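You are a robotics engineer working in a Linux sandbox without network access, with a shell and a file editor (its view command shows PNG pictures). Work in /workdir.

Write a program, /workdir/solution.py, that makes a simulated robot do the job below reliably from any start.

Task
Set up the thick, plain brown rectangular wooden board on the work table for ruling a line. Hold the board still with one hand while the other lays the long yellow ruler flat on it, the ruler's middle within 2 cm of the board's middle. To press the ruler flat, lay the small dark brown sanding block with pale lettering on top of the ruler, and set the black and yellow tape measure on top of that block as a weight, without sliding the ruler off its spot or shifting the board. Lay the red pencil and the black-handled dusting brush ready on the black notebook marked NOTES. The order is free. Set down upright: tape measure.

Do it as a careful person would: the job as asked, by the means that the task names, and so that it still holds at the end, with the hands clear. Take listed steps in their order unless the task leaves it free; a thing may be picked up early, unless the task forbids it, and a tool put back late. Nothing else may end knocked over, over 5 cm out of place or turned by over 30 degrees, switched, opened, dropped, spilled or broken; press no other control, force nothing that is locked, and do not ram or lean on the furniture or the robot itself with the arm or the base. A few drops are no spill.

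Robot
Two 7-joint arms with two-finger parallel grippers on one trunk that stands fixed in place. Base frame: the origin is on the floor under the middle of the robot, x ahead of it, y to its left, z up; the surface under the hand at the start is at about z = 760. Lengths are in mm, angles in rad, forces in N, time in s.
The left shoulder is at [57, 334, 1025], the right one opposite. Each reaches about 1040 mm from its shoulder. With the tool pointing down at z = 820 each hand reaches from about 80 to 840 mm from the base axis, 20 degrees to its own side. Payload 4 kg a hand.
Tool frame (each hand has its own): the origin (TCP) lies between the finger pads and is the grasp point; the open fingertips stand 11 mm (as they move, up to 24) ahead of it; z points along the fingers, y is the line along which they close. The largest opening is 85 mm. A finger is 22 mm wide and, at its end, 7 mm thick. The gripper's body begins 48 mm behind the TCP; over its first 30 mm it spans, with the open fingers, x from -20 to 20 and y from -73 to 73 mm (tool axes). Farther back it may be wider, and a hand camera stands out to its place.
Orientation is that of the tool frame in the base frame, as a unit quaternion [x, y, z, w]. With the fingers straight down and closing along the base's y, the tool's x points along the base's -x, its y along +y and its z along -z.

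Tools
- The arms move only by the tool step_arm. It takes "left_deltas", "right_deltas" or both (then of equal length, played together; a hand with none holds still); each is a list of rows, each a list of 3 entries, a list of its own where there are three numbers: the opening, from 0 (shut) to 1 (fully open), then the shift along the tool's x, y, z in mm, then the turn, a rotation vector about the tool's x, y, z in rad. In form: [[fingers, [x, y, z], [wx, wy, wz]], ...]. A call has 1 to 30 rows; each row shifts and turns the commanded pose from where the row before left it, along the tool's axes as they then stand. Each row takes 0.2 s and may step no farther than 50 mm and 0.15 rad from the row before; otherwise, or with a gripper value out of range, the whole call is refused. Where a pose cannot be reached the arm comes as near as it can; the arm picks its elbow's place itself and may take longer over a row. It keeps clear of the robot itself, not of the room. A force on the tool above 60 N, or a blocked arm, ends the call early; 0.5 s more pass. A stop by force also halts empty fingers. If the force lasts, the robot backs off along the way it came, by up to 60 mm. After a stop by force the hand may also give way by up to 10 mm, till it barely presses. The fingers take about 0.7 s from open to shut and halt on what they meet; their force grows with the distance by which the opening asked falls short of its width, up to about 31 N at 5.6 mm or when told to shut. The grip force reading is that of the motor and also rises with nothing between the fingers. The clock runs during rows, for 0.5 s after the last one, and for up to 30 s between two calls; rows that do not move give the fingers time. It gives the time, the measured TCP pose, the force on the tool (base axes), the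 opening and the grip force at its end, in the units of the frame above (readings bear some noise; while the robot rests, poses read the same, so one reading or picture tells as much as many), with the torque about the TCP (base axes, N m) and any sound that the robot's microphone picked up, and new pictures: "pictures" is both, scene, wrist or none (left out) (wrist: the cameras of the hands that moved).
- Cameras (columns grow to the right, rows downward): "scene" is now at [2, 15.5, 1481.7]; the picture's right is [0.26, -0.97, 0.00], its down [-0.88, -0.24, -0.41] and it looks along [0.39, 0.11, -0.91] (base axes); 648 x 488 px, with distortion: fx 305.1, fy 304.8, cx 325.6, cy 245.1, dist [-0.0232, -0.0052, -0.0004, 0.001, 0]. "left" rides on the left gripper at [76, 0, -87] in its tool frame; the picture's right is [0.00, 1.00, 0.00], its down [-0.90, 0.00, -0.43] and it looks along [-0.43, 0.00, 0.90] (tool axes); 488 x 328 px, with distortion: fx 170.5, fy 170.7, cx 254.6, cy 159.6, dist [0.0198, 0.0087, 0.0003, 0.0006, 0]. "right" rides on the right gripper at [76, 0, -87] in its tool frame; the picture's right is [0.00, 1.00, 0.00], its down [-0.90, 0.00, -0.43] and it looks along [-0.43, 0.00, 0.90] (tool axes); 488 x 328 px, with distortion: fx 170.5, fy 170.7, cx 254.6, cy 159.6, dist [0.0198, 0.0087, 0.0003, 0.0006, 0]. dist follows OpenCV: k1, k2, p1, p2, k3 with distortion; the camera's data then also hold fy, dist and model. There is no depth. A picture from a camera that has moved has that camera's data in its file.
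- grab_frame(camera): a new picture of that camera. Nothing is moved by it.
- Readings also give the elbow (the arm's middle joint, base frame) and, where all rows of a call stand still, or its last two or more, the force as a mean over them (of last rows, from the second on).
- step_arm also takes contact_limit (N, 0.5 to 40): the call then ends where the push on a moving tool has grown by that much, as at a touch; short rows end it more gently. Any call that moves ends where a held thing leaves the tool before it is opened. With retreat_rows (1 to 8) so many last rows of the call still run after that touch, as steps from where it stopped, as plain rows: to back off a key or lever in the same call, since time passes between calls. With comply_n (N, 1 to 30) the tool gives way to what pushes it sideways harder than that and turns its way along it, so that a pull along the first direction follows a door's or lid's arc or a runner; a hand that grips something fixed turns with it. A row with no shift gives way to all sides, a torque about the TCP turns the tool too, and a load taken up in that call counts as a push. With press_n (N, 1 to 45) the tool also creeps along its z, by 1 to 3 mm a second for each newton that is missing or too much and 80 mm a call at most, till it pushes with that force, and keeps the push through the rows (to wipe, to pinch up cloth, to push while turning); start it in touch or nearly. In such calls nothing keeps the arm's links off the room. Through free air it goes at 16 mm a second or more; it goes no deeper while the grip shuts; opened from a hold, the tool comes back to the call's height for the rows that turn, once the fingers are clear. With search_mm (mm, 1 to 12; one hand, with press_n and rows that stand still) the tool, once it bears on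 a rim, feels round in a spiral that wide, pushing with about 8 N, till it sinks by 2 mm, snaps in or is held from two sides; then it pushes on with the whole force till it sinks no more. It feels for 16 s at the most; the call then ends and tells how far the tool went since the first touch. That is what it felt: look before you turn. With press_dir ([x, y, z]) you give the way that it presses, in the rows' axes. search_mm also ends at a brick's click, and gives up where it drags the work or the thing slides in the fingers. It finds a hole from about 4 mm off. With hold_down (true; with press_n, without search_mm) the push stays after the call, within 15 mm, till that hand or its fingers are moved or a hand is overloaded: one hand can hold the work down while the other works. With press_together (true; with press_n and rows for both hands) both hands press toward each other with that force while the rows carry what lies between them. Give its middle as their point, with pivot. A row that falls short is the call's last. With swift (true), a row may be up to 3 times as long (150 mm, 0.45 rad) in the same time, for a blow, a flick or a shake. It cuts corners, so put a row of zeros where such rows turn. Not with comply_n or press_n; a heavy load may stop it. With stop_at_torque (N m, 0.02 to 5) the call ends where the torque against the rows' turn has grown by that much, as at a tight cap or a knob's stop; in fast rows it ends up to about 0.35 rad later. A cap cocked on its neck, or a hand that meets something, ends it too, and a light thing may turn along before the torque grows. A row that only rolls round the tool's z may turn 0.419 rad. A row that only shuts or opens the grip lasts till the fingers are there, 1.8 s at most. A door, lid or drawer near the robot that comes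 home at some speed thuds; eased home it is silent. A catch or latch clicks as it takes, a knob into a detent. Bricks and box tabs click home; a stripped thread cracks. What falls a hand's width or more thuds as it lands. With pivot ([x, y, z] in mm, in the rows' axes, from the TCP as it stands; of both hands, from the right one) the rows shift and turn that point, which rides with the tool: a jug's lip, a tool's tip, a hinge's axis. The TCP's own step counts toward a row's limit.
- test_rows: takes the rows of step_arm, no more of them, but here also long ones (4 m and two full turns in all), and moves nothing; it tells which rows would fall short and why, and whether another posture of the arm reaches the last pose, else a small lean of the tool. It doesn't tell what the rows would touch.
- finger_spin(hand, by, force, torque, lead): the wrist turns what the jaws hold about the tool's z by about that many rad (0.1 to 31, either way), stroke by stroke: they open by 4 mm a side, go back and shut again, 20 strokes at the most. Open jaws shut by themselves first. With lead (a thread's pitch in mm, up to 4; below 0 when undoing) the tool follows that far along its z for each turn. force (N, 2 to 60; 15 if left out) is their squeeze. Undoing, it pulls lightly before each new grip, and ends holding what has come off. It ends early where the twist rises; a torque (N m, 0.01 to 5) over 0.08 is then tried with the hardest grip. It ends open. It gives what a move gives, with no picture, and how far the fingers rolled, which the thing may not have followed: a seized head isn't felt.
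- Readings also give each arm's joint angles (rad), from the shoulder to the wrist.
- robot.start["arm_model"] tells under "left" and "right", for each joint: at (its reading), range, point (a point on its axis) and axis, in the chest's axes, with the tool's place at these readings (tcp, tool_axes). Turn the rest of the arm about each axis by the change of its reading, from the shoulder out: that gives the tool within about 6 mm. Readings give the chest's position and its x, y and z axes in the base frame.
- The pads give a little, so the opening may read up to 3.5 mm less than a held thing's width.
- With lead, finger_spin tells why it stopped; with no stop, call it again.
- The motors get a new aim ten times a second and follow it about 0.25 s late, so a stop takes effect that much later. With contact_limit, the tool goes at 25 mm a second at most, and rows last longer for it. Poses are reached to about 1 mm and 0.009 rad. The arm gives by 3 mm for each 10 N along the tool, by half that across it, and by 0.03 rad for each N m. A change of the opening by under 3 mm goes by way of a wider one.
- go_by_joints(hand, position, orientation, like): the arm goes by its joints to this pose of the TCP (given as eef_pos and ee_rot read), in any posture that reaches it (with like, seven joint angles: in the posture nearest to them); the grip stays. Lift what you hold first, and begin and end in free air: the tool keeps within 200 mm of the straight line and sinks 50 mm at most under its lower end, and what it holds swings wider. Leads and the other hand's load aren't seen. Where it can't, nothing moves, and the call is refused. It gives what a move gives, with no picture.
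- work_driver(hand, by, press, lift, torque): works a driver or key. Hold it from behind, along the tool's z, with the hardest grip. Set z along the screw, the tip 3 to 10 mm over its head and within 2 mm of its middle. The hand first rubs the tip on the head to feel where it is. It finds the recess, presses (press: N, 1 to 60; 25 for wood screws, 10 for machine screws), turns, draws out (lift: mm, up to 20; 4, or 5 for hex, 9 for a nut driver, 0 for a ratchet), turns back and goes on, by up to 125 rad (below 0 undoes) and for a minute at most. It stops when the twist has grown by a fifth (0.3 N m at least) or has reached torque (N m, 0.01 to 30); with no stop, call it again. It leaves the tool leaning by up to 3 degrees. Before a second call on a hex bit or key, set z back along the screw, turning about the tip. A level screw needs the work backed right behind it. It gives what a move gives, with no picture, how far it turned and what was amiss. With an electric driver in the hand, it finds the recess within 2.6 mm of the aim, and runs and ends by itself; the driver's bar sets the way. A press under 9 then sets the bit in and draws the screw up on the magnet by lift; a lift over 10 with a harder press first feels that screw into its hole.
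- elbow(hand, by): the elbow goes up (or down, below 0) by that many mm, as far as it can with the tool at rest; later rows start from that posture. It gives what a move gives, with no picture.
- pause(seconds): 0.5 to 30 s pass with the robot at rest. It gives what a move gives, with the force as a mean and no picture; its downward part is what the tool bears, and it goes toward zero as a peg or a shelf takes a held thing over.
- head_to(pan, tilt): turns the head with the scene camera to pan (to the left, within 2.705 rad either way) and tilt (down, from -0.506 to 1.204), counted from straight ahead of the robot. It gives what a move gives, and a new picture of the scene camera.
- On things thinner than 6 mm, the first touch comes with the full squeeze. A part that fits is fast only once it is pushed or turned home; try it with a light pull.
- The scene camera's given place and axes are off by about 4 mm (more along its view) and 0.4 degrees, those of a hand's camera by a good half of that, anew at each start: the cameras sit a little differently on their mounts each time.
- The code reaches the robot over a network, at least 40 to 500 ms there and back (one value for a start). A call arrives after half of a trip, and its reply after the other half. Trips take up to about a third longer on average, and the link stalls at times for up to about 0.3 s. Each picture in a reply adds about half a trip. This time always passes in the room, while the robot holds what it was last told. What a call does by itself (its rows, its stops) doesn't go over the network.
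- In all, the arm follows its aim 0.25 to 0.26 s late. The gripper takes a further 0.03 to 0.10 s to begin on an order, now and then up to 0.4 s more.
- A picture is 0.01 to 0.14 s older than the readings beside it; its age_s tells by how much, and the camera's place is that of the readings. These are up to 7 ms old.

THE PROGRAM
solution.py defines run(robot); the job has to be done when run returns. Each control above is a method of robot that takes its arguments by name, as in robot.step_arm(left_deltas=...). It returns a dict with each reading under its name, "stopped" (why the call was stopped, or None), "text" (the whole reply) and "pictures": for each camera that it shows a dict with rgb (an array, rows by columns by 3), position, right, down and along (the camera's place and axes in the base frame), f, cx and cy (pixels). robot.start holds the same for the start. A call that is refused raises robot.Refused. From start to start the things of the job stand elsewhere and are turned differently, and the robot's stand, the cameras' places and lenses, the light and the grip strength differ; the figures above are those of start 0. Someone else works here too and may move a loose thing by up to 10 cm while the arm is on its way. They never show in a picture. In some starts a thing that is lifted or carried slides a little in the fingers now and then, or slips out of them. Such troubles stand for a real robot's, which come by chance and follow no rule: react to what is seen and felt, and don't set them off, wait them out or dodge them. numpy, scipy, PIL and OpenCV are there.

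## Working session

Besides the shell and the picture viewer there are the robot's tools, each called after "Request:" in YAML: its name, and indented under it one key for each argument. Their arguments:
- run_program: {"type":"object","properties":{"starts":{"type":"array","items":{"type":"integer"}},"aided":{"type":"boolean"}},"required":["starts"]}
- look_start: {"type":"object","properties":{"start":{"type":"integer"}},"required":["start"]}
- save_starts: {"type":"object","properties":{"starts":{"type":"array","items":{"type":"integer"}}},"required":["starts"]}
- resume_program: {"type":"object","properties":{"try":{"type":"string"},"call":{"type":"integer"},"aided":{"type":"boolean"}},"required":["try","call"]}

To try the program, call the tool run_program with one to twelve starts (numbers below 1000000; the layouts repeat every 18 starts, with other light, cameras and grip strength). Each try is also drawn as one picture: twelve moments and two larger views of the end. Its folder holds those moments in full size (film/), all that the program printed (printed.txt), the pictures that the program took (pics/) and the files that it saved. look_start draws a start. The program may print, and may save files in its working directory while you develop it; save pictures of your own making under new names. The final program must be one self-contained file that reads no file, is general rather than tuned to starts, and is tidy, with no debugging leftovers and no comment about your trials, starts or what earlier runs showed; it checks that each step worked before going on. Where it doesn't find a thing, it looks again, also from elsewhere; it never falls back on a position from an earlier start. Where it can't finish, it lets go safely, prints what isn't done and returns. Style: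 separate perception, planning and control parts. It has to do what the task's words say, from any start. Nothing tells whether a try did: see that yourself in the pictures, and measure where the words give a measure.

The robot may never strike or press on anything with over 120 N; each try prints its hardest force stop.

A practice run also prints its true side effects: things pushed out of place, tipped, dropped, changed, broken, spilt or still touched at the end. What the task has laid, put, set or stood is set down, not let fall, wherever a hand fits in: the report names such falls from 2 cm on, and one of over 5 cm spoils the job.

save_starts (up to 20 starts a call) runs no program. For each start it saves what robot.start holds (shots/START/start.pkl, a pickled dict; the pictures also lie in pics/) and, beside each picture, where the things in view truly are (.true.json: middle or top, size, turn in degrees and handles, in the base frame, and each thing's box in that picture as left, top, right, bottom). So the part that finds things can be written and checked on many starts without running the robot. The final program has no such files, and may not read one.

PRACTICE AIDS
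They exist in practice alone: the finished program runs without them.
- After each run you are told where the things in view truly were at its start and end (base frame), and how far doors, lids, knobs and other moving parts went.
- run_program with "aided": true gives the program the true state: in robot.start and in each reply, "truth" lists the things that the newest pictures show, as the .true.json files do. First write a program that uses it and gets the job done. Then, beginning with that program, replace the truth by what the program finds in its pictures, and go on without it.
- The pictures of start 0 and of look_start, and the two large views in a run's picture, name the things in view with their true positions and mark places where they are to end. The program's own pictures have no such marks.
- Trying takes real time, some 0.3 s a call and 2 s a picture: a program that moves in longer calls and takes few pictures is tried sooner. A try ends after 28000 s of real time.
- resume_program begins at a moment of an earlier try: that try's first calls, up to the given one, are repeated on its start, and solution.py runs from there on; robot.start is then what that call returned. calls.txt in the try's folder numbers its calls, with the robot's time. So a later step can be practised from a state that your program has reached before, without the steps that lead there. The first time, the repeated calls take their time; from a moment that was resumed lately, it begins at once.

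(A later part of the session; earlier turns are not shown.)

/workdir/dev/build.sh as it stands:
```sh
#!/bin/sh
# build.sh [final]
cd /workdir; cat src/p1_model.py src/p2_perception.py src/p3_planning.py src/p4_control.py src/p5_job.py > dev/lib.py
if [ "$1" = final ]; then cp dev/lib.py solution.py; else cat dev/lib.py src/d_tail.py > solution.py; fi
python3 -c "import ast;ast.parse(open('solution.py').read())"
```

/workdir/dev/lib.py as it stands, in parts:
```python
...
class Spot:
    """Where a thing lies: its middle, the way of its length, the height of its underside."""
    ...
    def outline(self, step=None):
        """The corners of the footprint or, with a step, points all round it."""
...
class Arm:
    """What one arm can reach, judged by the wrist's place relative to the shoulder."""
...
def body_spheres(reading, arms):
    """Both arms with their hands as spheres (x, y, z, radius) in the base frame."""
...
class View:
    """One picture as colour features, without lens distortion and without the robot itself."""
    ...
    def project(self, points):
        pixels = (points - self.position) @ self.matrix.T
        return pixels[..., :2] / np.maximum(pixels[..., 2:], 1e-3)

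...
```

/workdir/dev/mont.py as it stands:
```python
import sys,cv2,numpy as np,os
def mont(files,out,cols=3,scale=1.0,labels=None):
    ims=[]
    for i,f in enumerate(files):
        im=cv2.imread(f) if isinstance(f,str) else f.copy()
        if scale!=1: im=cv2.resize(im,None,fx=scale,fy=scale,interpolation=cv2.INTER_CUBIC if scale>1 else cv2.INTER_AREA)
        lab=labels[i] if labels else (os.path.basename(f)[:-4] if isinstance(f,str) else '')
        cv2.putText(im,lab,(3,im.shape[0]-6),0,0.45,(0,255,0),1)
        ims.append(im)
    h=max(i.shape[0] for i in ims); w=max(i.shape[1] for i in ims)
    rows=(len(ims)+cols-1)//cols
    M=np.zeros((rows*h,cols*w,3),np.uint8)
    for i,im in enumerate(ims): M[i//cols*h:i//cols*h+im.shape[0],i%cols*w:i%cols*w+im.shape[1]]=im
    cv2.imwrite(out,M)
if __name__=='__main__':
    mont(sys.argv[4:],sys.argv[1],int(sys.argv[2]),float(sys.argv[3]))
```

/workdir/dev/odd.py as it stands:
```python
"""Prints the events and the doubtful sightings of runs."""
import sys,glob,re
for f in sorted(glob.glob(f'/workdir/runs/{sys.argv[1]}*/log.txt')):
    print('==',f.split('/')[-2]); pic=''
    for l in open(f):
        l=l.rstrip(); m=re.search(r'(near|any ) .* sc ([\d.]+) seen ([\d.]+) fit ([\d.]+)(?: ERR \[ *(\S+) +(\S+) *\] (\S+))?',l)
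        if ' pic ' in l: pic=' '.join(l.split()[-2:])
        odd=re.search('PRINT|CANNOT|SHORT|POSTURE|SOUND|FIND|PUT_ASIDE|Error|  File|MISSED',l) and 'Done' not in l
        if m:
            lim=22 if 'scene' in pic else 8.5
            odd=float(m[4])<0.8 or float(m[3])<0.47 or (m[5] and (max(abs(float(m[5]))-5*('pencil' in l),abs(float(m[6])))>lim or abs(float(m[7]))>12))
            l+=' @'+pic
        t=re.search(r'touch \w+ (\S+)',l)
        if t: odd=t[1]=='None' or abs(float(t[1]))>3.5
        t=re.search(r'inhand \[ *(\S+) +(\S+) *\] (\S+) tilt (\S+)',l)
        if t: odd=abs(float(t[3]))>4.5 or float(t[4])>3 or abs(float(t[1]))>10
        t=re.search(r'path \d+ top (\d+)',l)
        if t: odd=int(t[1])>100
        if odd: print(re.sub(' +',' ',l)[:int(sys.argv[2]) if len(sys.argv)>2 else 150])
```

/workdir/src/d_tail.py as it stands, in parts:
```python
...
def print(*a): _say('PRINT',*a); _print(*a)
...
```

View /workdir/runs/017_start7/film.png

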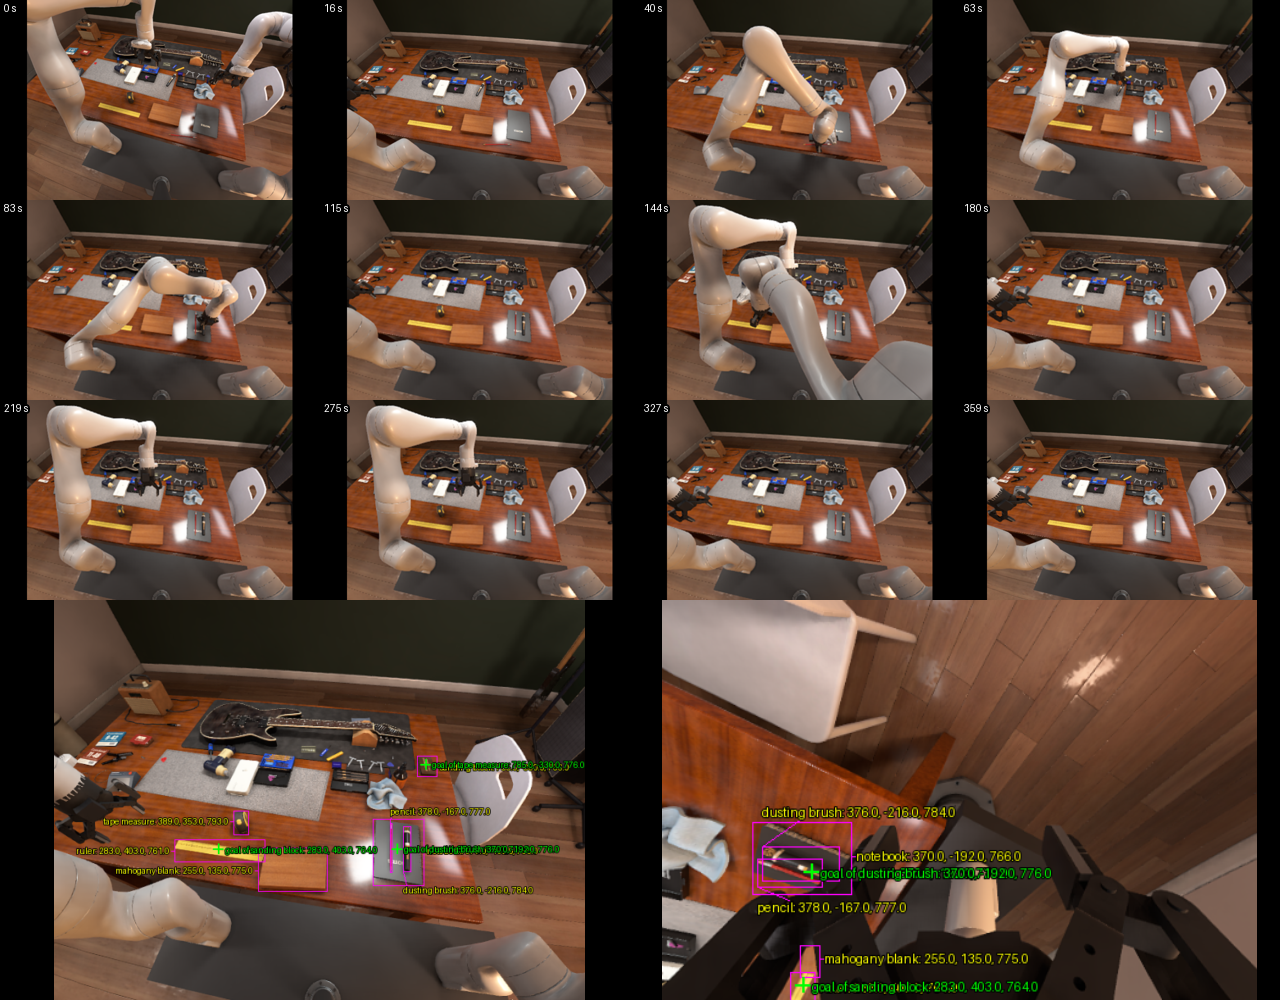

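```bash
cd /workdir; for s in 3 10; do echo "=== $s"; grep -vE " pic |  near| any |touch|fingers |bearing" runs/017_start$s/log.txt | head -42 | cut -c1-230; done
```

```text
=== 3
[  17.1 #6] PLAN pencil 0.2 right [0. 0. 0. 0.] to [ 338. -227.] 194 773.0 hold None
[  46.6 #14] path 240 top 30
[  50.1 #16]   inhand [-3.4 -0. ] -0.5 tilt 16
[  66.0 #23] PLAN dusting brush 0.3 left [3.14 0.   0.   0.  ] to [ 328. -177.] 13 773.0 hold None
[  83.2 #31] path 540 top 77
[  89.8 #33]   inhand [ 4.2 -0.2] -1.4 tilt 1
[ 109.0 #40] PLAN ruler 2.5 right [ 3.14 -0.4   0.    0.  ] to [283.  88.] 2 790.0 hold [368.37 145.56 816.18   4.19   0.6    0.  ]
[ 131.2 #49] SHORT oached as far as the arm can: row 22 (row 22: the arm would meet the other arm; short by 40.0 mm and 0.122 rad) right joints allow a turn about the tool's z of: [0.0, 0.0] chest position: [-0.1, 0.1, 1025.0] che
[ 131.2 #49] MISSED right [ -5.55 -59.52   3.71  -0.17   0.03  -0.  ] [-1.48 -0.69 -2.2   1.42 -0.83  1.04  0.82]
[ 131.2 #49] PRINT Setback: the right hand did not get through.
[ 136.0 #51] STOP step_arm stopped in row 6 (left hand): the force on the tool passed its limit at 65 N (the readings are from after the stop) (hand on the other arm); the comma
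[ 136.0 #51] MISSED left [ 113.7  -410.79  -95.7     0.13    0.48    0.06] [ 0.63  0.29  0.8   2.06 -0.67  1.23 -0.59]
[ 137.3 #52] STOP step_arm stopped in row 3 (right hand): the arm was blocked (forearm on the robot's body); the commanded pose is now the measured one
[ 137.3 #52] MISSED right [  5.6  874.89 -37.2    2.42  -0.43  -0.01] [-1.42 -0.66 -2.16  1.38 -0.85  1.07  0.78]
[ 137.3 #52] CANNOT right [274.42  83.37 813.69  -3.12  -0.4    0.  ]
[ 138.6 #53] STOP step_arm stopped in row 1 (right hand): the arm was blocked (hand on the other arm); the commanded pose is now the measured one
[ 138.6 #53] MISSED left [ 116.2  -412.29  -96.4     0.12    0.48    0.06] [ 0.62  0.3   0.79  2.05 -0.68  1.23 -0.58]
[ 144.6 #54] CANNOT right [274.42  83.37 813.69  -3.12  -0.4    0.  ]
[ 147.9 #55] PLAN ruler 2.7 right [ 3.14 -0.4   0.    0.  ] to [278.  83.] 1 790.0 hold [363.75 139.62 813.93   2.62   0.     0.6 ]
[ 170.6 #64] SHORT oached as far as the arm can: row 22 (row 22: the arm would meet the other arm; short by 33.0 mm and 0.087 rad) right joints allow a turn about the tool's z of: [0.524, 0.0] chest position: [-0.2, 0.1, 1025.0] c
[ 170.6 #64] MISSED right [  0.75 -52.82   7.61  -0.15   0.02  -0.  ] [-1.54 -0.67 -2.29  1.4  -0.79  1.02  0.81]
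[ 170.6 #64] PRINT Setback: the right hand did not get through.
[ 182.8 #67] PLAN ruler 2.5 right [ 3.14 -0.4   0.    0.  ] to [286.  88.] 2 790.0 hold [371.7  144.86 816.18   4.19   0.6    0.  ]
[ 204.4 #76] SHORT oached as far as the arm can: row 21 (row 21: the arm would meet the other arm; short by 9.0 mm and 0.017 rad) right joints allow a turn about the tool's z of: [0.349, 0.0] chest position: [-0.1, 0.1, 1025.0] ch
[ 204.4 #76] MISSED right [ -2.45 -73.62   8.61  -0.2    0.03   0.  ] [-1.49 -0.63 -2.25  1.47 -0.77  1.    0.77]
[ 204.4 #76] PRINT Setback: the right hand did not get through.
[ 215.8 #79] PLAN ruler 2.5 right [ 3.14 -0.4   0.    0.  ] to [277.  85.] 2 790.0 hold [362.8  142.   816.18   4.19   0.6    0.  ]
[ 231.3 #87] PRINT Setback: the board has moved.
[ 238.4 #89] PLAN ruler 2.7 right [ 3.14 -0.32  0.    0.  ] to [282.  70.] -12 790.0 hold [381.05 101.54 816.18   3.67   0.6    0.  ]
[ 242.7 #91] PRINT Setback: the board has moved.
[ 248.5 #92] PLAN ruler 2.5 right [ 3.14 -0.4   0.    0.  ] to [282.  87.] 1 790.0 hold [368.18 143.76 816.18   4.19   0.6    0.  ]
[ 270.4 #101] SHORT oached as far as the arm can: row 21 (row 21: the arm would meet the other arm; short by 26.0 mm and 0.07 rad) right joints allow a turn about the tool's z of: [0.698, 0.0] chest position: [-0.1, 0.1, 1025.0] c
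[ 270.4 #101] MISSED right [ -4.15 -88.02   3.71  -0.24   0.04  -0.  ] [-1.5  -0.6  -2.29  1.52 -0.72  0.95  0.72]
[ 270.4 #101] PRINT Setback: the right hand did not get through.
[ 282.6 #104] PLAN ruler 2.5 right [ 3.14 -0.4   0.    0.  ] to [278.  85.] 2 790.0 hold [363.21 142.61 816.18   4.19   0.6    0.  ]
[ 287.0 #106] PRINT Setback: the board has moved.
[ 292.3 #107] PLAN ruler 2.2 left [3.14 0.4  0.   0.  ] to [279. 135.] 4 790.0 hold [201.82  72.38 816.18   4.71  -0.6    0.  ]
[ 325.2 #123] path 425 top 91
[ 337.7 #126]   inhand [-1.9 -0.7] -2.2 tilt 0
[ 356.0 #135] PLAN sanding block 0.4 right [ 3.14 -0.08  0.    0.  ] to [277. 142.] 2 793.0 hold None
[ 374.6 #143] path 895 top 54
[ 383.6 #146]   inhand [-1.3 -1. ] -3.3 tilt 0
=== 10
[  12.8 #5] PLAN pencil 0.3 left [0. 0. 0. 0.] to [ 471. -232.] 122 773.0 hold None
[  39.5 #13] path 205 top 30
[  42.7 #15]   inhand [ 4.1 -0.2] -0.9 tilt 13
[  49.4 #18] PRINT Setback: the pencil slipped out of the fingers.
[  50.8 #19] FIND pencil
[  52.3 #21] PLAN dusting brush 0.5 left [ 3.14 -0.24  0.    0.  ] to [ 517. -203.] 302 773.0 hold None
[  67.0 #29] path 390 top 77
[  73.0 #31]   inhand [3.  0.2] -2.6 tilt 1
[  92.1 #38] PLAN ruler 2.1 right [ 3.14 -0.32  0.    0.  ] to [388.  44.] 81 790.0 hold [455.68 122.53 816.18   3.67   0.6    0.  ]
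[ 122.5 #54] path 340 top 55
[ 125.4 #55] STOP step_arm stopped in row 10 (right hand): the held thing left the tool; the commanded pose is now the measured one
[ 125.4 #55] MISSED right [-38.01 233.69  -0.62   0.15   0.     0.  ] [ 0.79  0.94 -0.55  1.26  0.42  0.77  0.24]
[ 126.6 #56] PRINT Setback: the ruler slipped out of the fingers.
[ 129.4 #58] FIND ruler
[ 131.6 #59] STOP step_arm stopped in row 8 (left hand): the arm was blocked (hand on the other arm); the commanded pose is now the measured one
[ 131.6 #59] MISSED left [ 153.53 -369.27  -60.7    -0.21    0.49    0.11] [-0.38  0.38 -0.39  1.75 -0.29  1.33 -0.66]
[ 133.6 #60] STOP step_arm stopped in row 5 (right hand): the arm was blocked (hand on the other arm); the commanded pose is now the measured one
[ 133.6 #60] MISSED right [-30.82  26.77 -58.3    0.13  -0.11  -0.01] [ 1.03  1.01 -0.42  0.72  0.3   1.37  0.41]
[ 133.6 #60] PRINT Setback: the right hand did not get through.
[ 133.6 #60] FIND ruler
[ 135.0 #61] STOP step_arm stopped in row 5 (left hand): the arm was blocked (hand on the other arm); the commanded pose is now the measured one
[ 135.0 #61] MISSED left [ 135.93 -262.57  -26.3    -0.23    0.41    0.2 ] [-0.62  0.27 -0.31  1.74 -0.27  1.45 -0.35]
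[ 135.0 #61] CANNOT right [348.32 279.23 971.2   -1.57   0.     0.  ]
[ 140.3 #62] MISSED right [ 26.17   6.8  104.2    0.01  -0.13   0.12] [-0.01 -0.06  0.74  1.57  0.19  1.51 -0.23]
[ 143.4 #63] MISSED left [ 12.01 -49.98  12.     0.05   0.14  -0.01] [-0.2   0.09 -0.41  2.   -0.12  1.03 -1.78]
[ 143.4 #63] PRINT Setback: the left hand did not get through.
[ 143.4 #63] FIND ruler
[ 144.2 #64] MISSED right [ 26.67   7.7  104.7    0.02  -0.14   0.12] [-0.   -0.07  0.74  1.58  0.19  1.51 -0.23]
[ 145.1 #65] MISSED left [ 12.01 -50.08  11.9    0.05   0.13  -0.01] [-0.2   0.1  -0.42  2.   -0.11  1.03 -1.79]
[ 145.1 #65] PRINT Setback: the left hand did not get through.
[ 145.1 #65] FIND ruler
[ 145.9 #66] MISSED right [ 26.57   7.6  104.7    0.02  -0.14   0.12] [-0.   -0.07  0.74  1.58  0.19  1.51 -0.23]
[ 146.8 #67] MISSED left [ 12.01 -50.08  11.9    0.05   0.13  -0.01] [-0.2   0.1  -0.42  2.   -0.11  1.03 -1.79]
[ 146.8 #67] PRINT Setback: the left hand did not get through.
[ 146.8 #67] FIND ruler
[ 147.6 #68] MISSED right [ 26.67   7.6  104.7    0.02  -0.14   0.12] [-0.   -0.07  0.74  1.58  0.19  1.51 -0.23]
[ 148.5 #69] MISSED left [ 12.01 -50.08  11.9    0.05   0.13  -0.01] [-0.2   0.1  -0.42  2.   -0.11  1.03 -1.79]
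[ 148.5 #69] PRINT Setback: the left hand did not get through.
[ 148.5 #69] FIND ruler
[ 149.3 #70] MISSED right [ 26.67   7.6  104.7    0.02  -0.14   0.12] [-0.   -0.07  0.74  1.58  0.19  1.51 -0.23]
[ 150.2 #71] MISSED left [ 12.01 -50.08  11.9    0.05   0.13  -0.01] [-0.2   0.1  -0.42  2.   -0.11  1.03 -1.79]
[ 150.2 #71] PRINT Setback: the left hand did not get through.
```

```bash
cd /workdir; for s in 4; do echo "=== $s"; grep -vE " pic |  near| any |touch|fingers |bearing" runs/017_start$s/log.txt | head -22 | cut -c1-230; done; python3 dev/odd.py 017 150 | grep -vE "MISSED|did not get through|SHORT" | head -70
```

```text
=== 4
[  13.0 #5] PLAN pencil 0.1 left [0. 0. 0. 0.] to [ 231. -151.] 103 773.0 hold None
[  39.9 #13] path 220 top 30
[  43.0 #15]   inhand [-5.8 -0.4] -0.3 tilt 2
[  53.2 #21] PLAN dusting brush 0.3 left [3.14 0.   0.   0.  ] to [ 288. -143.] 283 773.0 hold None
[  70.3 #29] path 555 top 77
[  77.0 #31]   inhand [3.8 0. ] -1.7 tilt 1
[  94.3 #38] PLAN ruler 2.2 left [3.14 0.16 0.   0.  ] to [268. 183.] 8 790.0 hold [194.74 116.03 813.93   0.     0.     0.6 ]
[ 110.4 #42] STOP step_arm stopped in row 5 (right hand): the arm was blocked; the commanded pose is now the measured one
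[ 110.4 #42] MISSED right [ -2.7  -59.96  69.37   0.01  -0.03   0.04] [ 3.08 -0.39  1.97  2.44 -0.48  0.01  2.65]
[ 110.4 #42] PRINT Setback: the board is out of reach.
[ 121.6 #44] PLAN ruler 2.2 left [3.14 0.16 0.   0.  ] to [272. 177.] 7 790.0 hold [198.32 110.66 813.93   0.     0.     0.6 ]
[ 136.2 #48] SHORT as far as the arm can: row 3 (row 3: joint 1 at its end (1 is at the shoulder); short by 25.0 mm and 0.0 rad) right joints allow a turn about the tool's z of: [3.491, -2.443] chest position: [-0.2, -0.0, 1024.8]
[ 136.2 #48] MISSED right [ -1.05 -54.43  61.27   0.     0.     0.  ] [ 3.06 -0.74  1.6   2.41  1.59  0.53  0.54]
[ 136.2 #48] PRINT Setback: the board is out of reach.
[ 145.9 #50] CANNOT right [199.21 110.03 813.93   0.     0.     0.6 ]
[ 145.9 #50] CANNOT right [199.21 110.03 813.93   0.     0.     0.6 ]
[ 145.9 #50] CANNOT right [199.21 110.03 816.18  -1.57  -0.6    0.  ]
[ 145.9 #50] CANNOT right [199.21 110.03 813.93   0.     0.     0.6 ]
[ 145.9 #50] CANNOT right [199.21 110.03 813.93   0.     0.     0.6 ]
[ 145.9 #50] PLAN ruler 2.5 left [3.14 0.24 0.   0.  ] to [273. 177.] 7 790.0 hold [199.21 113.16 814.84   0.     0.     0.45]
[ 158.9 #54] SHORT as far as the arm can: row 2 (row 2: joint 1 at its end (1 is at the shoulder); short by 40.0 mm and 0.0 rad) right joints allow a turn about the tool's z of: [4.363, -1.92] chest position: [-0.2, -0.0, 1024.8] 
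[ 158.9 #54] MISSED right [  1.45 -58.06  91.96  -0.    -0.    -0.  ] [ 3.06 -0.56  1.62  2.22  0.89  0.58  1.15]
== 017_start1
[ 130.1 #58] near board [466. 108.] 97 z760 sc 0.61 seen 0.42 fit 0.93 ERR [-1.5 3. ] 1 dz 0 tilt 0 @13 left
[ 174.0 #78] near board [471. 107.] 96 z760 sc 0.58 seen 0.32 fit 1.01 ERR [-3.4 -1.3] 0 dz 0 tilt 0 @17 right
[ 211.9 #98] near sandin [472. 103.] 95 z793 sc 0.66 seen 0.44 fit 1.08 ERR [-3.9 -1.7] 0 dz 0 tilt 0 @22 right
== 017_start10
[ 12.8 #5] any tape m [443. 314.] 240 z760 sc 0.90 seen 1.00 fit 0.90 ERR [1.8 4.9] -13 dz 0 tilt 1 @0 scene
[ 42.7 #15] inhand [ 4.1 -0.2] -0.9 tilt 13
[ 47.7 #17] touch left 6.1 [ 0.52 -0.96 0.01 -0. -0. ]
[ 49.4 #18] PRINT Setback: the pencil slipped out of the fingers.
[ 50.8 #19] FIND pencil
[ 126.6 #56] PRINT Setback: the ruler slipped out of the fingers.
[ 129.4 #58] FIND ruler
[ 133.6 #60] FIND ruler
[ 135.0 #61] CANNOT right [348.32 279.23 971.2 -1.57 0. 0. ]
[ 143.4 #63] FIND ruler
[ 145.1 #65] FIND ruler
[ 146.8 #67] FIND ruler
[ 148.5 #69] FIND ruler
[ 150.2 #71] FIND ruler
[ 152.0 #73] FIND ruler
[ 158.4 #79] near tape m [443. 314.] 240 z760 sc 0.91 seen 1.00 fit 0.91 ERR [1.4 4.9] -13 dz 0 tilt 1 @13 scene
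[ 164.4 #83] near tape m [443. 314.] 240 z760 sc 0.91 seen 1.00 fit 0.91 ERR [1.6 4.8] -13 dz 0 tilt 1 @14 scene
[ 170.4 #87] near tape m [443. 314.] 240 z760 sc 0.91 seen 1.00 fit 0.91 ERR [1.5 5.1] -13 dz 0 tilt 1 @15 scene
[ 175.3 #89] PRINT Not done: the ruler is not seen to lie on the board.
[ 175.3 #89] PRINT Not done: the sanding block is not seen to lie on the ruler.
[ 175.3 #89] PRINT Not done: the tape measure is not seen to lie on the sanding block.
== 017_start3
[ 50.1 #16] inhand [-3.4 -0. ] -0.5 tilt 16
[ 137.3 #52] CANNOT right [274.42 83.37 813.69 -3.12 -0.4 0. ]
[ 144.6 #54] CANNOT right [274.42 83.37 813.69 -3.12 -0.4 0. ]
[ 231.3 #87] near board [282. 70.] 168 z760 sc 0.68 seen 0.56 fit 0.93 ERR [ -1.4 -14. ] -13 dz 0 tilt 0 @16 left
[ 231.3 #87] PRINT Setback: the board has moved.
[ 242.7 #91] PRINT Setback: the board has moved.
[ 264.5 #100] near board [278. 85.] 2 z760 sc 0.64 seen 0.57 fit 0.85 ERR [ -3.2 -51.6] 1 dz 0 tilt 0 @19 left
[ 287.0 #106] PRINT Setback: the board has moved.
[ 337.7 #126] near board [278. 140.] 2 z760 sc 0.57 seen 0.33 fit 0.93 ERR [-1.9 2.9] 1 dz 0 tilt 0 @25 left
[ 383.6 #146] near board [278. 140.] 2 z760 sc 0.64 seen 0.38 fit 1.12 ERR [-1.9 2.9] 1 dz 0 tilt 0 @29 right
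[ 393.7 #152] near ruler [376. 146.] 1 z790 sc 0.64 seen 0.35 fit 1.20 ERR [-100.5 -3.6] -1 dz 0 tilt 0 @30 right
[ 419.9 #166] near ruler [361. 145.] 3 z790 sc 0.64 seen 0.37 fit 1.19 ERR [-85.4 -2.7] 1 dz 0 tilt 0 @34 right
[ 419.9 #166] near sandin [278. 148.] 1 z793 sc 0.65 seen 0.44 fit 1.06 ERR [2.8 4.4] -1 dz 0 tilt 0 @34 right
[ 426.5 #167] POSTURE right [ 1.13 -0.89 1.11 1.8 0.78 1.76 -1.03]
== 017_start4
[ 13.0 #5] any tape m [398. 427.] 342 z760 sc 0.92 seen 1.00 fit 0.92 ERR [2.3 2.6] -13 dz 0 tilt 1 @0 scene
[ 77.0 #31] near notebo [ 262. -149.] 103 z760 sc 0.64 seen 0.46 fit 0.96 ERR [ 0.5 -4. ] 0 dz 0 tilt 0 @7 left
[ 110.4 #42] PRINT Setback: the board is out of reach.
[ 136.2 #48] PRINT Setback: the board is out of reach.
[ 145.9 #50] CANNOT right [199.21 110.03 813.93 0. 0. 0.6 ]
[ 145.9 #50] CANNOT right [199.21 110.03 813.93 0. 0. 0.6 ]
[ 145.9 #50] CANNOT right [199.21 110.03 816.18 -1.57 -0.6 0. ]
[ 145.9 #50] CANNOT right [199.21 110.03 813.93 0. 0. 0.6 ]
[ 145.9 #50] CANNOT right [199.21 110.03 813.93 0. 0. 0.6 ]
[ 158.9 #54] PRINT Setback: the board is out of reach.
[ 168.2 #56] CANNOT right [199.02 111.02 813.93 0. 0. 0.6 ]
[ 168.2 #56] CANNOT right [199.02 111.02 813.93 0. 0. 0.6 ]
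[ 168.2 #56] CANNOT right [199.02 111.02 816.18 -1.57 -0.6 0. ]
[ 168.2 #56] CANNOT right [199.02 111.02 813.93 0. 0. 0.6 ]
[ 180.4 #60] PRINT Setback: the board is out of reach.
[ 189.8 #62] CANNOT right [198.97 110.82 813.93 0. 0. 0.6 ]
[ 189.8 #62] CANNOT right [198.97 110.82 813.93 0. 0. 0.6 ]
[ 189.8 #62] CANNOT right [198.97 110.82 816.18 -1.57 -0.6 0. ]
[ 189.8 #62] CANNOT right [198.97 110.82 813.93 0. 0. 0.6 ]
[ 202.1 #66] PRINT Setback: the board is out of reach.
[ 211.5 #68] CANNOT right [198.76 110.82 813.93 0. 0. 0.6 ]
[ 211.5 #68] CANNOT right [198.76 110.82 813.93 0. 0. 0.6 ]
[ 211.5 #68] CANNOT right [198.76 110.82 816.18 -1.57 -0.6 0. ]
[ 211.5 #68] CANNOT right [198.76 110.82 813.93 0. 0. 0.6 ]
[ 223.5 #72] PRINT Setback: the board is out of reach.
[ 232.6 #74] CANNOT right [198.62 110.53 813.93 0. 0. 0.6 ]
[ 232.6 #74] CANNOT right [198.62 110.53 813.93 0. 0. 0.6 ]
[ 254.2 #82] near board [275. 180.] 6 z760 sc 0.71 seen 0.82 fit 0.79 ERR [5.7 0.3] -1 dz 0 tilt 0 @16 right
```

```bash
cd /workdir; grep -E "near board|touch (left|right)|bearing|PRINT|PLAN|STOP" runs/017_start3/log.txt | awk '/PLAN ruler/{c++} c>=1' | head -60 | cut -c1-150; echo; grep -h -B3 inhand runs/01[5-7]*/log.txt | grep -E "inhand|path" | head -0; for f in runs/01[5-7]*/log.txt; do awk '/PLAN/{t=$0; sub(/.*PLAN /,"",t); split(t,a," "); n=a[1]} /inhand/{s=$0; sub(/.*inhand /,"",s); print n, s}' $f; done | sort | awk '{k=$1; $1=""; r[k]=r[k] ";" $0} END{for(k in r) print k, r[k]}'
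```

```text
[ 109.0 #40] PLAN ruler 2.5 right [ 3.14 -0.4   0.    0.  ] to [283.  88.] 2 790.0 hold [368.37 145.56 816.18   4.19   0.6    0.  ]
[ 112.8 #42]   near board [278.  83.] 1 z760 sc 0.86 seen 1.00 fit 0.86 ERR [-5.3 -0.5] -0 dz 0 tilt 0
[ 120.8 #45] touch left -0.2 [ 0.21  0.56 -0.    0.    0.  ]
[ 124.6 #47] bearing 9.24
[ 124.6 #48]   near board [278.  83.] 1 z760 sc 0.64 seen 0.57 fit 0.84 ERR [-5.3 -0.5] -0 dz 0 tilt 0
[ 131.2 #49] PRINT Setback: the right hand did not get through.
[ 136.0 #51] STOP step_arm stopped in row 6 (left hand): the force on the tool passed its limit at 65 N (the readings are from after the stop) (hand o
[ 137.3 #52] STOP step_arm stopped in row 3 (right hand): the arm was blocked (forearm on the robot's body); the commanded pose is now the measured on
[ 138.6 #53] STOP step_arm stopped in row 1 (right hand): the arm was blocked (hand on the other arm); the commanded pose is now the measured one
[ 147.9 #55] PLAN ruler 2.7 right [ 3.14 -0.4   0.    0.  ] to [278.  83.] 1 790.0 hold [363.75 139.62 813.93   2.62   0.     0.6 ]
[ 152.8 #57]   near board [286.  88.] 2 z760 sc 0.92 seen 1.00 fit 0.92 ERR [3.3 3.6] 1 dz 0 tilt 0
[ 160.7 #60] touch left -1.9 [ 0.45  0.95  0.    0.01 -0.  ]
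[ 164.4 #62] bearing 9.55
[ 164.4 #63]   near board [286.  88.] 2 z760 sc 0.73 seen 0.58 fit 1.05 ERR [3.3 3.6] 1 dz 0 tilt 0
[ 170.6 #64] PRINT Setback: the right hand did not get through.
[ 182.8 #67] PLAN ruler 2.5 right [ 3.14 -0.4   0.    0.  ] to [286.  88.] 2 790.0 hold [371.7  144.86 816.18   4.19   0.6    0.  ]
[ 186.5 #69]   near board [277.  85.] 2 z760 sc 0.86 seen 1.00 fit 0.86 ERR [-5.7  0.9] 1 dz 0 tilt 0
[ 194.2 #72] touch left -0.4 [ 0.09  1.1   0.    0.   -0.  ]
[ 197.9 #74] bearing 9.88
[ 197.9 #75]   near board [277.  85.] 2 z760 sc 0.63 seen 0.52 fit 0.86 ERR [-5.7  0.9] 1 dz 0 tilt 0
[ 204.4 #76] PRINT Setback: the right hand did not get through.
[ 215.8 #79] PLAN ruler 2.5 right [ 3.14 -0.4   0.    0.  ] to [277.  85.] 2 790.0 hold [362.8  142.   816.18   4.19   0.6    0.  ]
[ 219.7 #81]   near board [277.  85.] 2 z760 sc 0.88 seen 1.00 fit 0.88 ERR [-5.5  1. ] 1 dz 0 tilt 0
[ 227.5 #84] touch left -0.3 [-0.5   0.03  0.   -0.01  0.  ]
[ 231.3 #86] bearing 9.65
[ 231.3 #87]   near board [282.  70.] 168 z760 sc 0.68 seen 0.56 fit 0.93 ERR [ -1.4 -14. ] -13 dz 0 tilt 0
[ 231.3 #87] PRINT Setback: the board has moved.
[ 238.4 #89] PLAN ruler 2.7 right [ 3.14 -0.32  0.    0.  ] to [282.  70.] -12 790.0 hold [381.05 101.54 816.18   3.67   0.6    0.  ]
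[ 242.7 #91]   near board [282.  87.] 1 z760 sc 0.88 seen 1.00 fit 0.88 ERR [-0.7  3.3] 0 dz 0 tilt 0
[ 242.7 #91] PRINT Setback: the board has moved.
[ 248.5 #92] PLAN ruler 2.5 right [ 3.14 -0.4   0.    0.  ] to [282.  87.] 1 790.0 hold [368.18 143.76 816.18   4.19   0.6    0.  ]
[ 253.0 #94]   near board [278.  85.] 2 z760 sc 0.87 seen 1.00 fit 0.87 ERR [-5.2  1.4] 1 dz 0 tilt 0
[ 260.7 #97] touch left -0.4 [0.31 0.32 0.   0.   0.  ]
[ 264.5 #99] bearing 9.7
[ 264.5 #100]   near board [278.  85.] 2 z760 sc 0.64 seen 0.57 fit 0.85 ERR [ -3.2 -51.6] 1 dz 0 tilt 0
[ 270.4 #101] PRINT Setback: the right hand did not get through.
[ 282.6 #104] PLAN ruler 2.5 right [ 3.14 -0.4   0.    0.  ] to [278.  85.] 2 790.0 hold [363.21 142.61 816.18   4.19   0.6    0.  ]
[ 287.0 #106]   near board [279. 135.] 4 z760 sc 0.88 seen 0.95 fit 0.91 ERR [-1.5 -2.3] 3 dz 0 tilt 0
[ 287.0 #106] PRINT Setback: the board has moved.
[ 292.3 #107] PLAN ruler 2.2 left [3.14 0.4  0.   0.  ] to [279. 135.] 4 790.0 hold [201.82  72.38 816.18   4.71  -0.6    0.  ]
[ 298.5 #109]   near board [278. 140.] 2 z760 sc 0.88 seen 0.95 fit 0.92 ERR [-1.9  2.9] 1 dz 0 tilt 0
[ 308.0 #112] touch right -0.5 [-1.61 -0.    0.   -0.   -0.  ]
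[ 311.7 #114] bearing 9.3
[ 311.7 #115]   near board [278. 140.] 2 z760 sc 0.68 seen 0.71 fit 0.80 ERR [-1.9  2.9] 1 dz 0 tilt 0
[ 322.8 #121] touch left 0.0 [ 0.14  0.75  0.01 -0.   -0.  ]
[ 337.7 #126]   near board [278. 140.] 2 z760 sc 0.57 seen 0.33 fit 0.93 ERR [-1.9  2.9] 1 dz 0 tilt 0
[ 339.7 #127] bearing 9.02
[ 345.6 #129] touch left 0.1 [-0.54 -0.31 -0.   -0.   -0.  ]
[ 350.1 #133]   near board [278. 140.] 2 z760 sc 0.81 seen 0.74 fit 1.00 ERR [-1.9  2.9] 1 dz 0 tilt 0
[ 356.0 #135] PLAN sanding block 0.4 right [ 3.14 -0.08  0.    0.  ] to [277. 142.] 2 793.0 hold None
[ 371.6 #141] touch right 3.3 [-0.78  0.32  0.    0.    0.  ]
[ 383.6 #146]   near board [278. 140.] 2 z760 sc 0.64 seen 0.38 fit 1.12 ERR [-1.9  2.9] 1 dz 0 tilt 0
[ 389.2 #148] touch right 3.3 [-0.19  0.56 -0.    0.    0.  ]
[ 393.7 #152]   near board [282. 141.] 1 z760 sc 0.82 seen 0.81 fit 0.94 ERR [2.5 3.5] 0 dz 0 tilt 0
[ 393.7 #152] PLAN tape measure 1.5 right [0. 0. 0. 0.] to [278. 148.] 181 806.0 hold None
[ 409.4 #160]   near board [282. 141.] 1 z760 sc 0.67 seen 0.47 fit 1.07 ERR [2.5 3.5] 0 dz 0 tilt 0
[ 415.5 #162] touch right 0.2 [-1.3   0.69  0.   -0.   -0.  ]
[ 419.9 #166]   near board [282. 141.] 1 z760 sc 0.78 seen 0.75 fit 0.94 ERR [2.5 3.5] 0 dz 0 tilt 0
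[ 434.7 #170]   near board [282. 141.] 1 z760 sc 0.78 seen 0.67 fit 1.02 ERR [2.5 3.5] 0 dz 0 tilt 0
[ 434.7 #170] PRINT Done.

tape ; [ 0.1 -0.5] 0.3 tilt 1; [-1.2 -0.6] -1.3 tilt 0; [-1.3 0.1] 1.4 tilt 1; [-2. -0.1] -0.9 tilt 0; [-3. -0.6] -0.5 tilt 0; [-3.2 0.1] -0.5 tilt 1; [-3.7 0.1] -0.7 tilt 0; [-4.6 -0.5] 1.0 tilt 0; [-9.8 0.1] -0.1 tilt 0
pencil ; [ 4.1 -0.2] -0.9 tilt 13; [ 5.8 -0.2] -0.3 tilt 1; [-2.6 -0.3] 0.3 tilt 3; [-2.8 -0.2] -0.5 tilt 1; [-3.4 -0. ] -0.5 tilt 16; [-3.9 0.3] -0.5 tilt 1; [-5.1 -0.3] 1.5 tilt 22; [-5.4 0. ] -0.0 tilt 13; [-5.8 -0.4] -0.3 tilt 2; [-6.5 0.8] 0.8 tilt 4
sanding ; [ 2.2 -0.2] -0.3 tilt 0; [-0.6 -0.4] -2.3 tilt 1; [-1. -0.3] -11.1 tilt 2; [-1.3 0.6] -0.3 tilt 0; [-1.3 -1. ] -3.3 tilt 0; [-1.7 -0.3] -1.8 tilt 1; [-2.7 -0. ] -2.5 tilt 1; [-3.8 0.4] 0.1 tilt 0; [1.9 0.4] -5.7 tilt 0
ruler ; [ 3.3 -0.2] -2.3 tilt 0; [-0.1 0.1] -2.0 tilt 0; [-0.1 -0.2] -1.9 tilt 0; [-0.7 0.1] -2.5 tilt 1; [-0.8 0.6] -1.3 tilt 0; [-1.7 -0.3] -2.2 tilt 0; [-1.9 -0.7] -2.2 tilt 0; [-2.5 -0.5] -2.1 tilt 0; [-4.7 0.4] -1.8 tilt 1
dusting ; [ 4.2 -0.2] -1.4 tilt 1; [-0.6 -0.1] -0.8 tilt 2; [1.7 0. ] -1.9 tilt 0; [1.7 0.1] -1.5 tilt 1; [3. 0.2] -2.6 tilt 1; [3.3 0. ] -2.4 tilt 0; [3.6 0.6] -1.8 tilt 0; [3.7 0.1] -2.1 tilt 1; [3.8 0. ] -1.7 tilt 1; [4. 0.2] -1.5 tilt 1; [4.5 0.1] -2.6 tilt 3
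```

```bash
cd /workdir; cat dev/ev_path.py; ls dev; python3 - <<'E'
import json,glob
for s in range(18):
    t=json.load(open(glob.glob(f'shots/{s}/pics/*scene*.true.json')[0]))
    t=t if isinstance(t,list) else t.get('things',t)
    print(s,' | '.join(f"{x['name'][:4]} {x['centre'][0]:.0f},{x['centre'][1]:.0f},{x['yaw']:.0f}" for x in t))
E
```

```text
import sys,time; sys.path[:0]=['/workdir/dev']
import lib as S, numpy as np, cv2
from data import *; from mont import mont
from ev_terrain import draw
ims=[]
for L in logs(S,sys.argv[1]):
    arms={h:S.Arm(h,L[0]['r']) for h in S.HANDS}
    e=next(e for e in L if e['tag']=='survey'); v=S.View(e['r']['pictures']['scene'],S.body_spheres(e['r'],arms))
    sc=S.Scene(); sc.spots.update(e['spots']); T=S.Terrain(v,e['spots'].values())
    for x in L:
        if x['tag']=='hover' and x['thing'] in (S.PENCIL,S.NOTEBOOK,S.BLOCK,S.BRUSH): T.clear_up(S.View(list(x['r']['pictures'].values())[0],S.body_spheres(x['r'],arms)),x['spots'].values())
    P=S.Planner(arms,sc,T); K=5
    H=T.heights(); im=np.full(H.shape+(3,),60,np.uint8); im[T.on_table]=220; im[H>0]=np.uint8(190-H[H>0,None]*[0.9,0.9,0.4])
    im=cv2.resize(im,None,fx=K,fy=K,interpolation=cv2.INTER_NEAREST)
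    px=lambda xy:((np.asarray(xy)-T.CORNER)[...,::-1]/T.CELL*K+K/2).astype(np.int32)
    for q in sc.spots.values(): cv2.polylines(im,[px(q.outline())],True,(0,0,0))
    line=e['run']
    for th in S.GOES_ON:
        t0=time.process_time(); tr=P.plans(th)[0]; t1=time.process_time(); g=tr.grasp; a=arms[g.hand].unwound(g.aim(sc.spots[th])); holder=None
        if tr.hold is not None:
            sp=S.hand_spheres(0); holder=np.column_stack([S.place_spheres(tr.hold,sp),sp[:,3]])
            for c in holder[[0,20,21,22,23,27]]: cv2.circle(im,px(c[:2]).tolist(),int(c[3]/8*K),(200,0,200))
        W=np.array(S.LowPath(P,g,a,tr.target,holder).waypoints()); t2=time.process_time()
        sp=[g.spot(w) for w in W]
        for i,q in enumerate(sp):
            col=cv2.applyColorMap(np.uint8([[np.clip((q.base-760)*2,0,255)]]),cv2.COLORMAP_TURBO)[0,0].tolist()
            cv2.circle(im,px(q.xy).tolist(),2,col,-1)
            if th is S.RULER and i%14==0: cv2.line(im,*px(q.to_base([[-156,0],[156,0]])).tolist(),col)
        cv2.polylines(im,[px(tr.target.outline())],True,(0,120,0))
        line+=f" | {th.name[:4]} {g.hand[0]} c{tr.cost:.1f} h{max(q.base for q in sp)-760:.0f} {t1-t0:.1f}+{t2-t1:.1f}s"
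        sc.spots[th]=tr.target
    print(line); ims.append(im[180:760,310:1060][::-1,::-1].copy())
mont(ims,'/workdir/view/a.png',3,0.85)
base.py
build.sh
cam.py
data.py
ed.py
ev_mask.py
ev_path.py
ev_reach.py
ev_scene.py
ev_terrain.py
ev_wrist.py
lib.py
mont.py
odd.py
plantest.py
sum.sh
summ.pyTraceback (most recent call last):
  File "<stdin>", line 5, in <module>
  File "<stdin>", line 5, in <genexpr>
KeyError: 'yaw'
```

```bash
cd /workdir; cat > dev/show.py <<'E'
"""show.py run pic [pic ...]: pictures of a run with believed (green) and true (red) outlines."""
import sys,pickle; sys.path[:0]=['/workdir/dev']
import lib as S, numpy as np, cv2
from mont import mont
NAMES={'mahogany blank':S.BOARD,'notebook':S.NOTEBOOK,'ruler':S.RULER,'sanding block':S.BLOCK,'tape measure':S.TAPE,'pencil':S.PENCIL,'dusting brush':S.BRUSH}
BY={t.name:t for t in S.THINGS}
def load(run):
    start,L=pickle.load(open(f'/workdir/runs/{run}/dev.pkl','rb'))
    arms={h:S.Arm(h,start) for h in S.HANDS}
    for e in L:
        e['spots']={BY[n]:S.Spot(BY[n],*v) for n,v in e['spots'].items()}
        e['true']={NAMES[t['name']]:S.Spot(NAMES[t['name']],np.array(t['centre'][:2]),np.radians(t['yaw'])+(np.pi/2 if NAMES[t['name']] in (S.BLOCK,S.NOTEBOOK) else 0),t['foot_top_z'][0]) for t in e['r'].get('truth',[]) if t['name'] in NAMES}
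    return start,arms,L
def view(e,arms): return S.View(e['r']['pictures'][e['camera']],S.body_spheres(e['r'],arms))
def draw(e,arms,extra=(),K=2):
    v=view(e,arms); im=e['r']['pictures'][e['camera']]['rgb'][...,::-1].copy()
    im[np.isnan(v.features[...,0])]//=2
    im=cv2.resize(im,None,fx=K,fy=K)
    for spots,col in ((e['spots'].values(),(0,255,0)),(e['true'].values(),(0,0,255)),(extra,(255,255,0))):
        for s in spots:
            p=np.column_stack([s.outline(step=10),np.full(len(s.outline(step=10)),s.top)])
            if ((p-v.position)@v.matrix[2]).min()>5: cv2.polylines(im,[(v.project(p)*K).round().astype(np.int32)],True,col)
    return im
if __name__=='__main__':
    start,arms,L=load(sys.argv[1]); ims=[draw(L[int(i)],arms) for i in sys.argv[2:]]
    mont(ims,'/workdir/view/a.png',min(len(ims),2),1 if len(ims)==1 else 0.7)
E
dev/build.sh; python3 dev/show.py 017_start3 16 19; python3 - <<'E'
import json,glob
for s in range(18):
    t=json.load(open(glob.glob(f'shots/{s}/pics/*scene*.true.json')[0]))
    t=t if isinstance(t,list) else t.get('things',t)
    print(s,' | '.join(f"{x['name'][:4]} {x['centre'][0]:.0f},{x['centre'][1]:.0f},{x['yaw']:.0f}" for x in t if 'yaw' in x and x['name'][:4] in 'maho note rule sand tape penc dust'))
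E
```

```text
0 rule 226,494,-90 | maho 309,138,-85 | sand 785,-280,-86 | tape 368,338,-111 | penc 403,-4,-169 | note 362,-157,61 | dust 647,157,-15
1 rule 418,381,-90 | maho 469,110,96 | sand 885,-430,-86 | tape 338,209,-166 | penc 384,-145,2 | note 434,-281,-107 | dust 747,7,-15
2 rule 306,521,-90 | maho 330,80,-90 | sand 785,-330,-86 | tape 340,241,-81 | penc 201,149,92 | note 344,-209,-55 | dust 647,107,-15
3 rule 276,382,-90 | maho 283,84,1 | sand 785,-330,-86 | tape 212,235,170 | penc 275,-40,174 | note 330,-205,-77 | dust 647,107,-15
4 rule 289,564,-90 | maho 269,179,7 | sand 785,-280,-86 | tape 395,425,-5 | penc 381,-37,94 | note 258,-150,13 | dust 647,157,-15
5 rule 246,437,-90 | maho 336,160,-172 | sand 835,-280,-86 | tape 450,424,-36 | penc 326,-71,78 | note 454,-151,-9 | dust 697,157,-15
6 rule 351,556,-90 | maho 312,95,12 | sand 785,-280,-86 | tape 331,243,-41 | penc 401,-13,-179 | note 340,-158,-101 | dust 647,157,-15
7 rule 283,403,-90 | maho 330,80,-90 | sand 785,-330,-86 | tape 389,353,-156 | penc 224,-57,98 | note 370,-192,88 | dust 647,107,-15
8 rule 848,497,-135 | maho 674,152,-44 | sand 746,-435,-131 | tape 682,312,173 | penc 566,135,139 | note 538,-40,36 | dust 958,-28,-60
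9 rule 219,538,-90 | maho 273,156,157 | sand 785,-280,-86 | tape 364,484,-24 | penc 320,-10,0 | note 357,-157,-14 | dust 647,157,-15
10 rule 309,332,-90 | maho 385,44,81 | sand 885,-430,-86 | tape 439,317,-107 | penc 299,-206,-94 | note 490,-216,33 | dust 747,7,-15
11 rule 427,482,-90 | maho 309,38,-1 | sand 785,-380,-86 | tape 369,193,30 | penc 217,-165,94 | note 370,-250,-164 | dust 647,57,-15
12 rule 297,269,-90 | maho 416,136,78 | sand 885,-330,-86 | tape 361,355,-68 | penc 296,-44,-102 | note 466,-194,-111 | dust 747,107,-15
13 rule 438,380,-90 | maho 414,67,153 | sand 885,-330,-86 | tape 310,242,-59 | penc 350,-141,90 | note 473,-196,-180 | dust 747,107,-15
14 rule 430,577,-90 | maho 380,80,-90 | sand 835,-330,-86 | tape 416,261,-180 | penc 267,153,-99 | note 365,-170,39 | dust 697,107,-15
15 rule 316,375,-90 | maho 377,90,149 | sand 885,-330,-86 | tape 428,314,-171 | penc 420,-60,0 | note 451,-203,-105 | dust 747,107,-15
16 rule 278,337,-90 | maho 380,130,-90 | sand 835,-280,-86 | tape 373,286,-83 | penc 360,-3,-177 | note 442,-152,82 | dust 697,157,-15
17 rule 259,567,-90 | maho 258,194,77 | sand 785,-330,-86 | tape 347,408,-54 | penc 245,39,-170 | note 274,-187,-80 | dust 647,107,-15
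```

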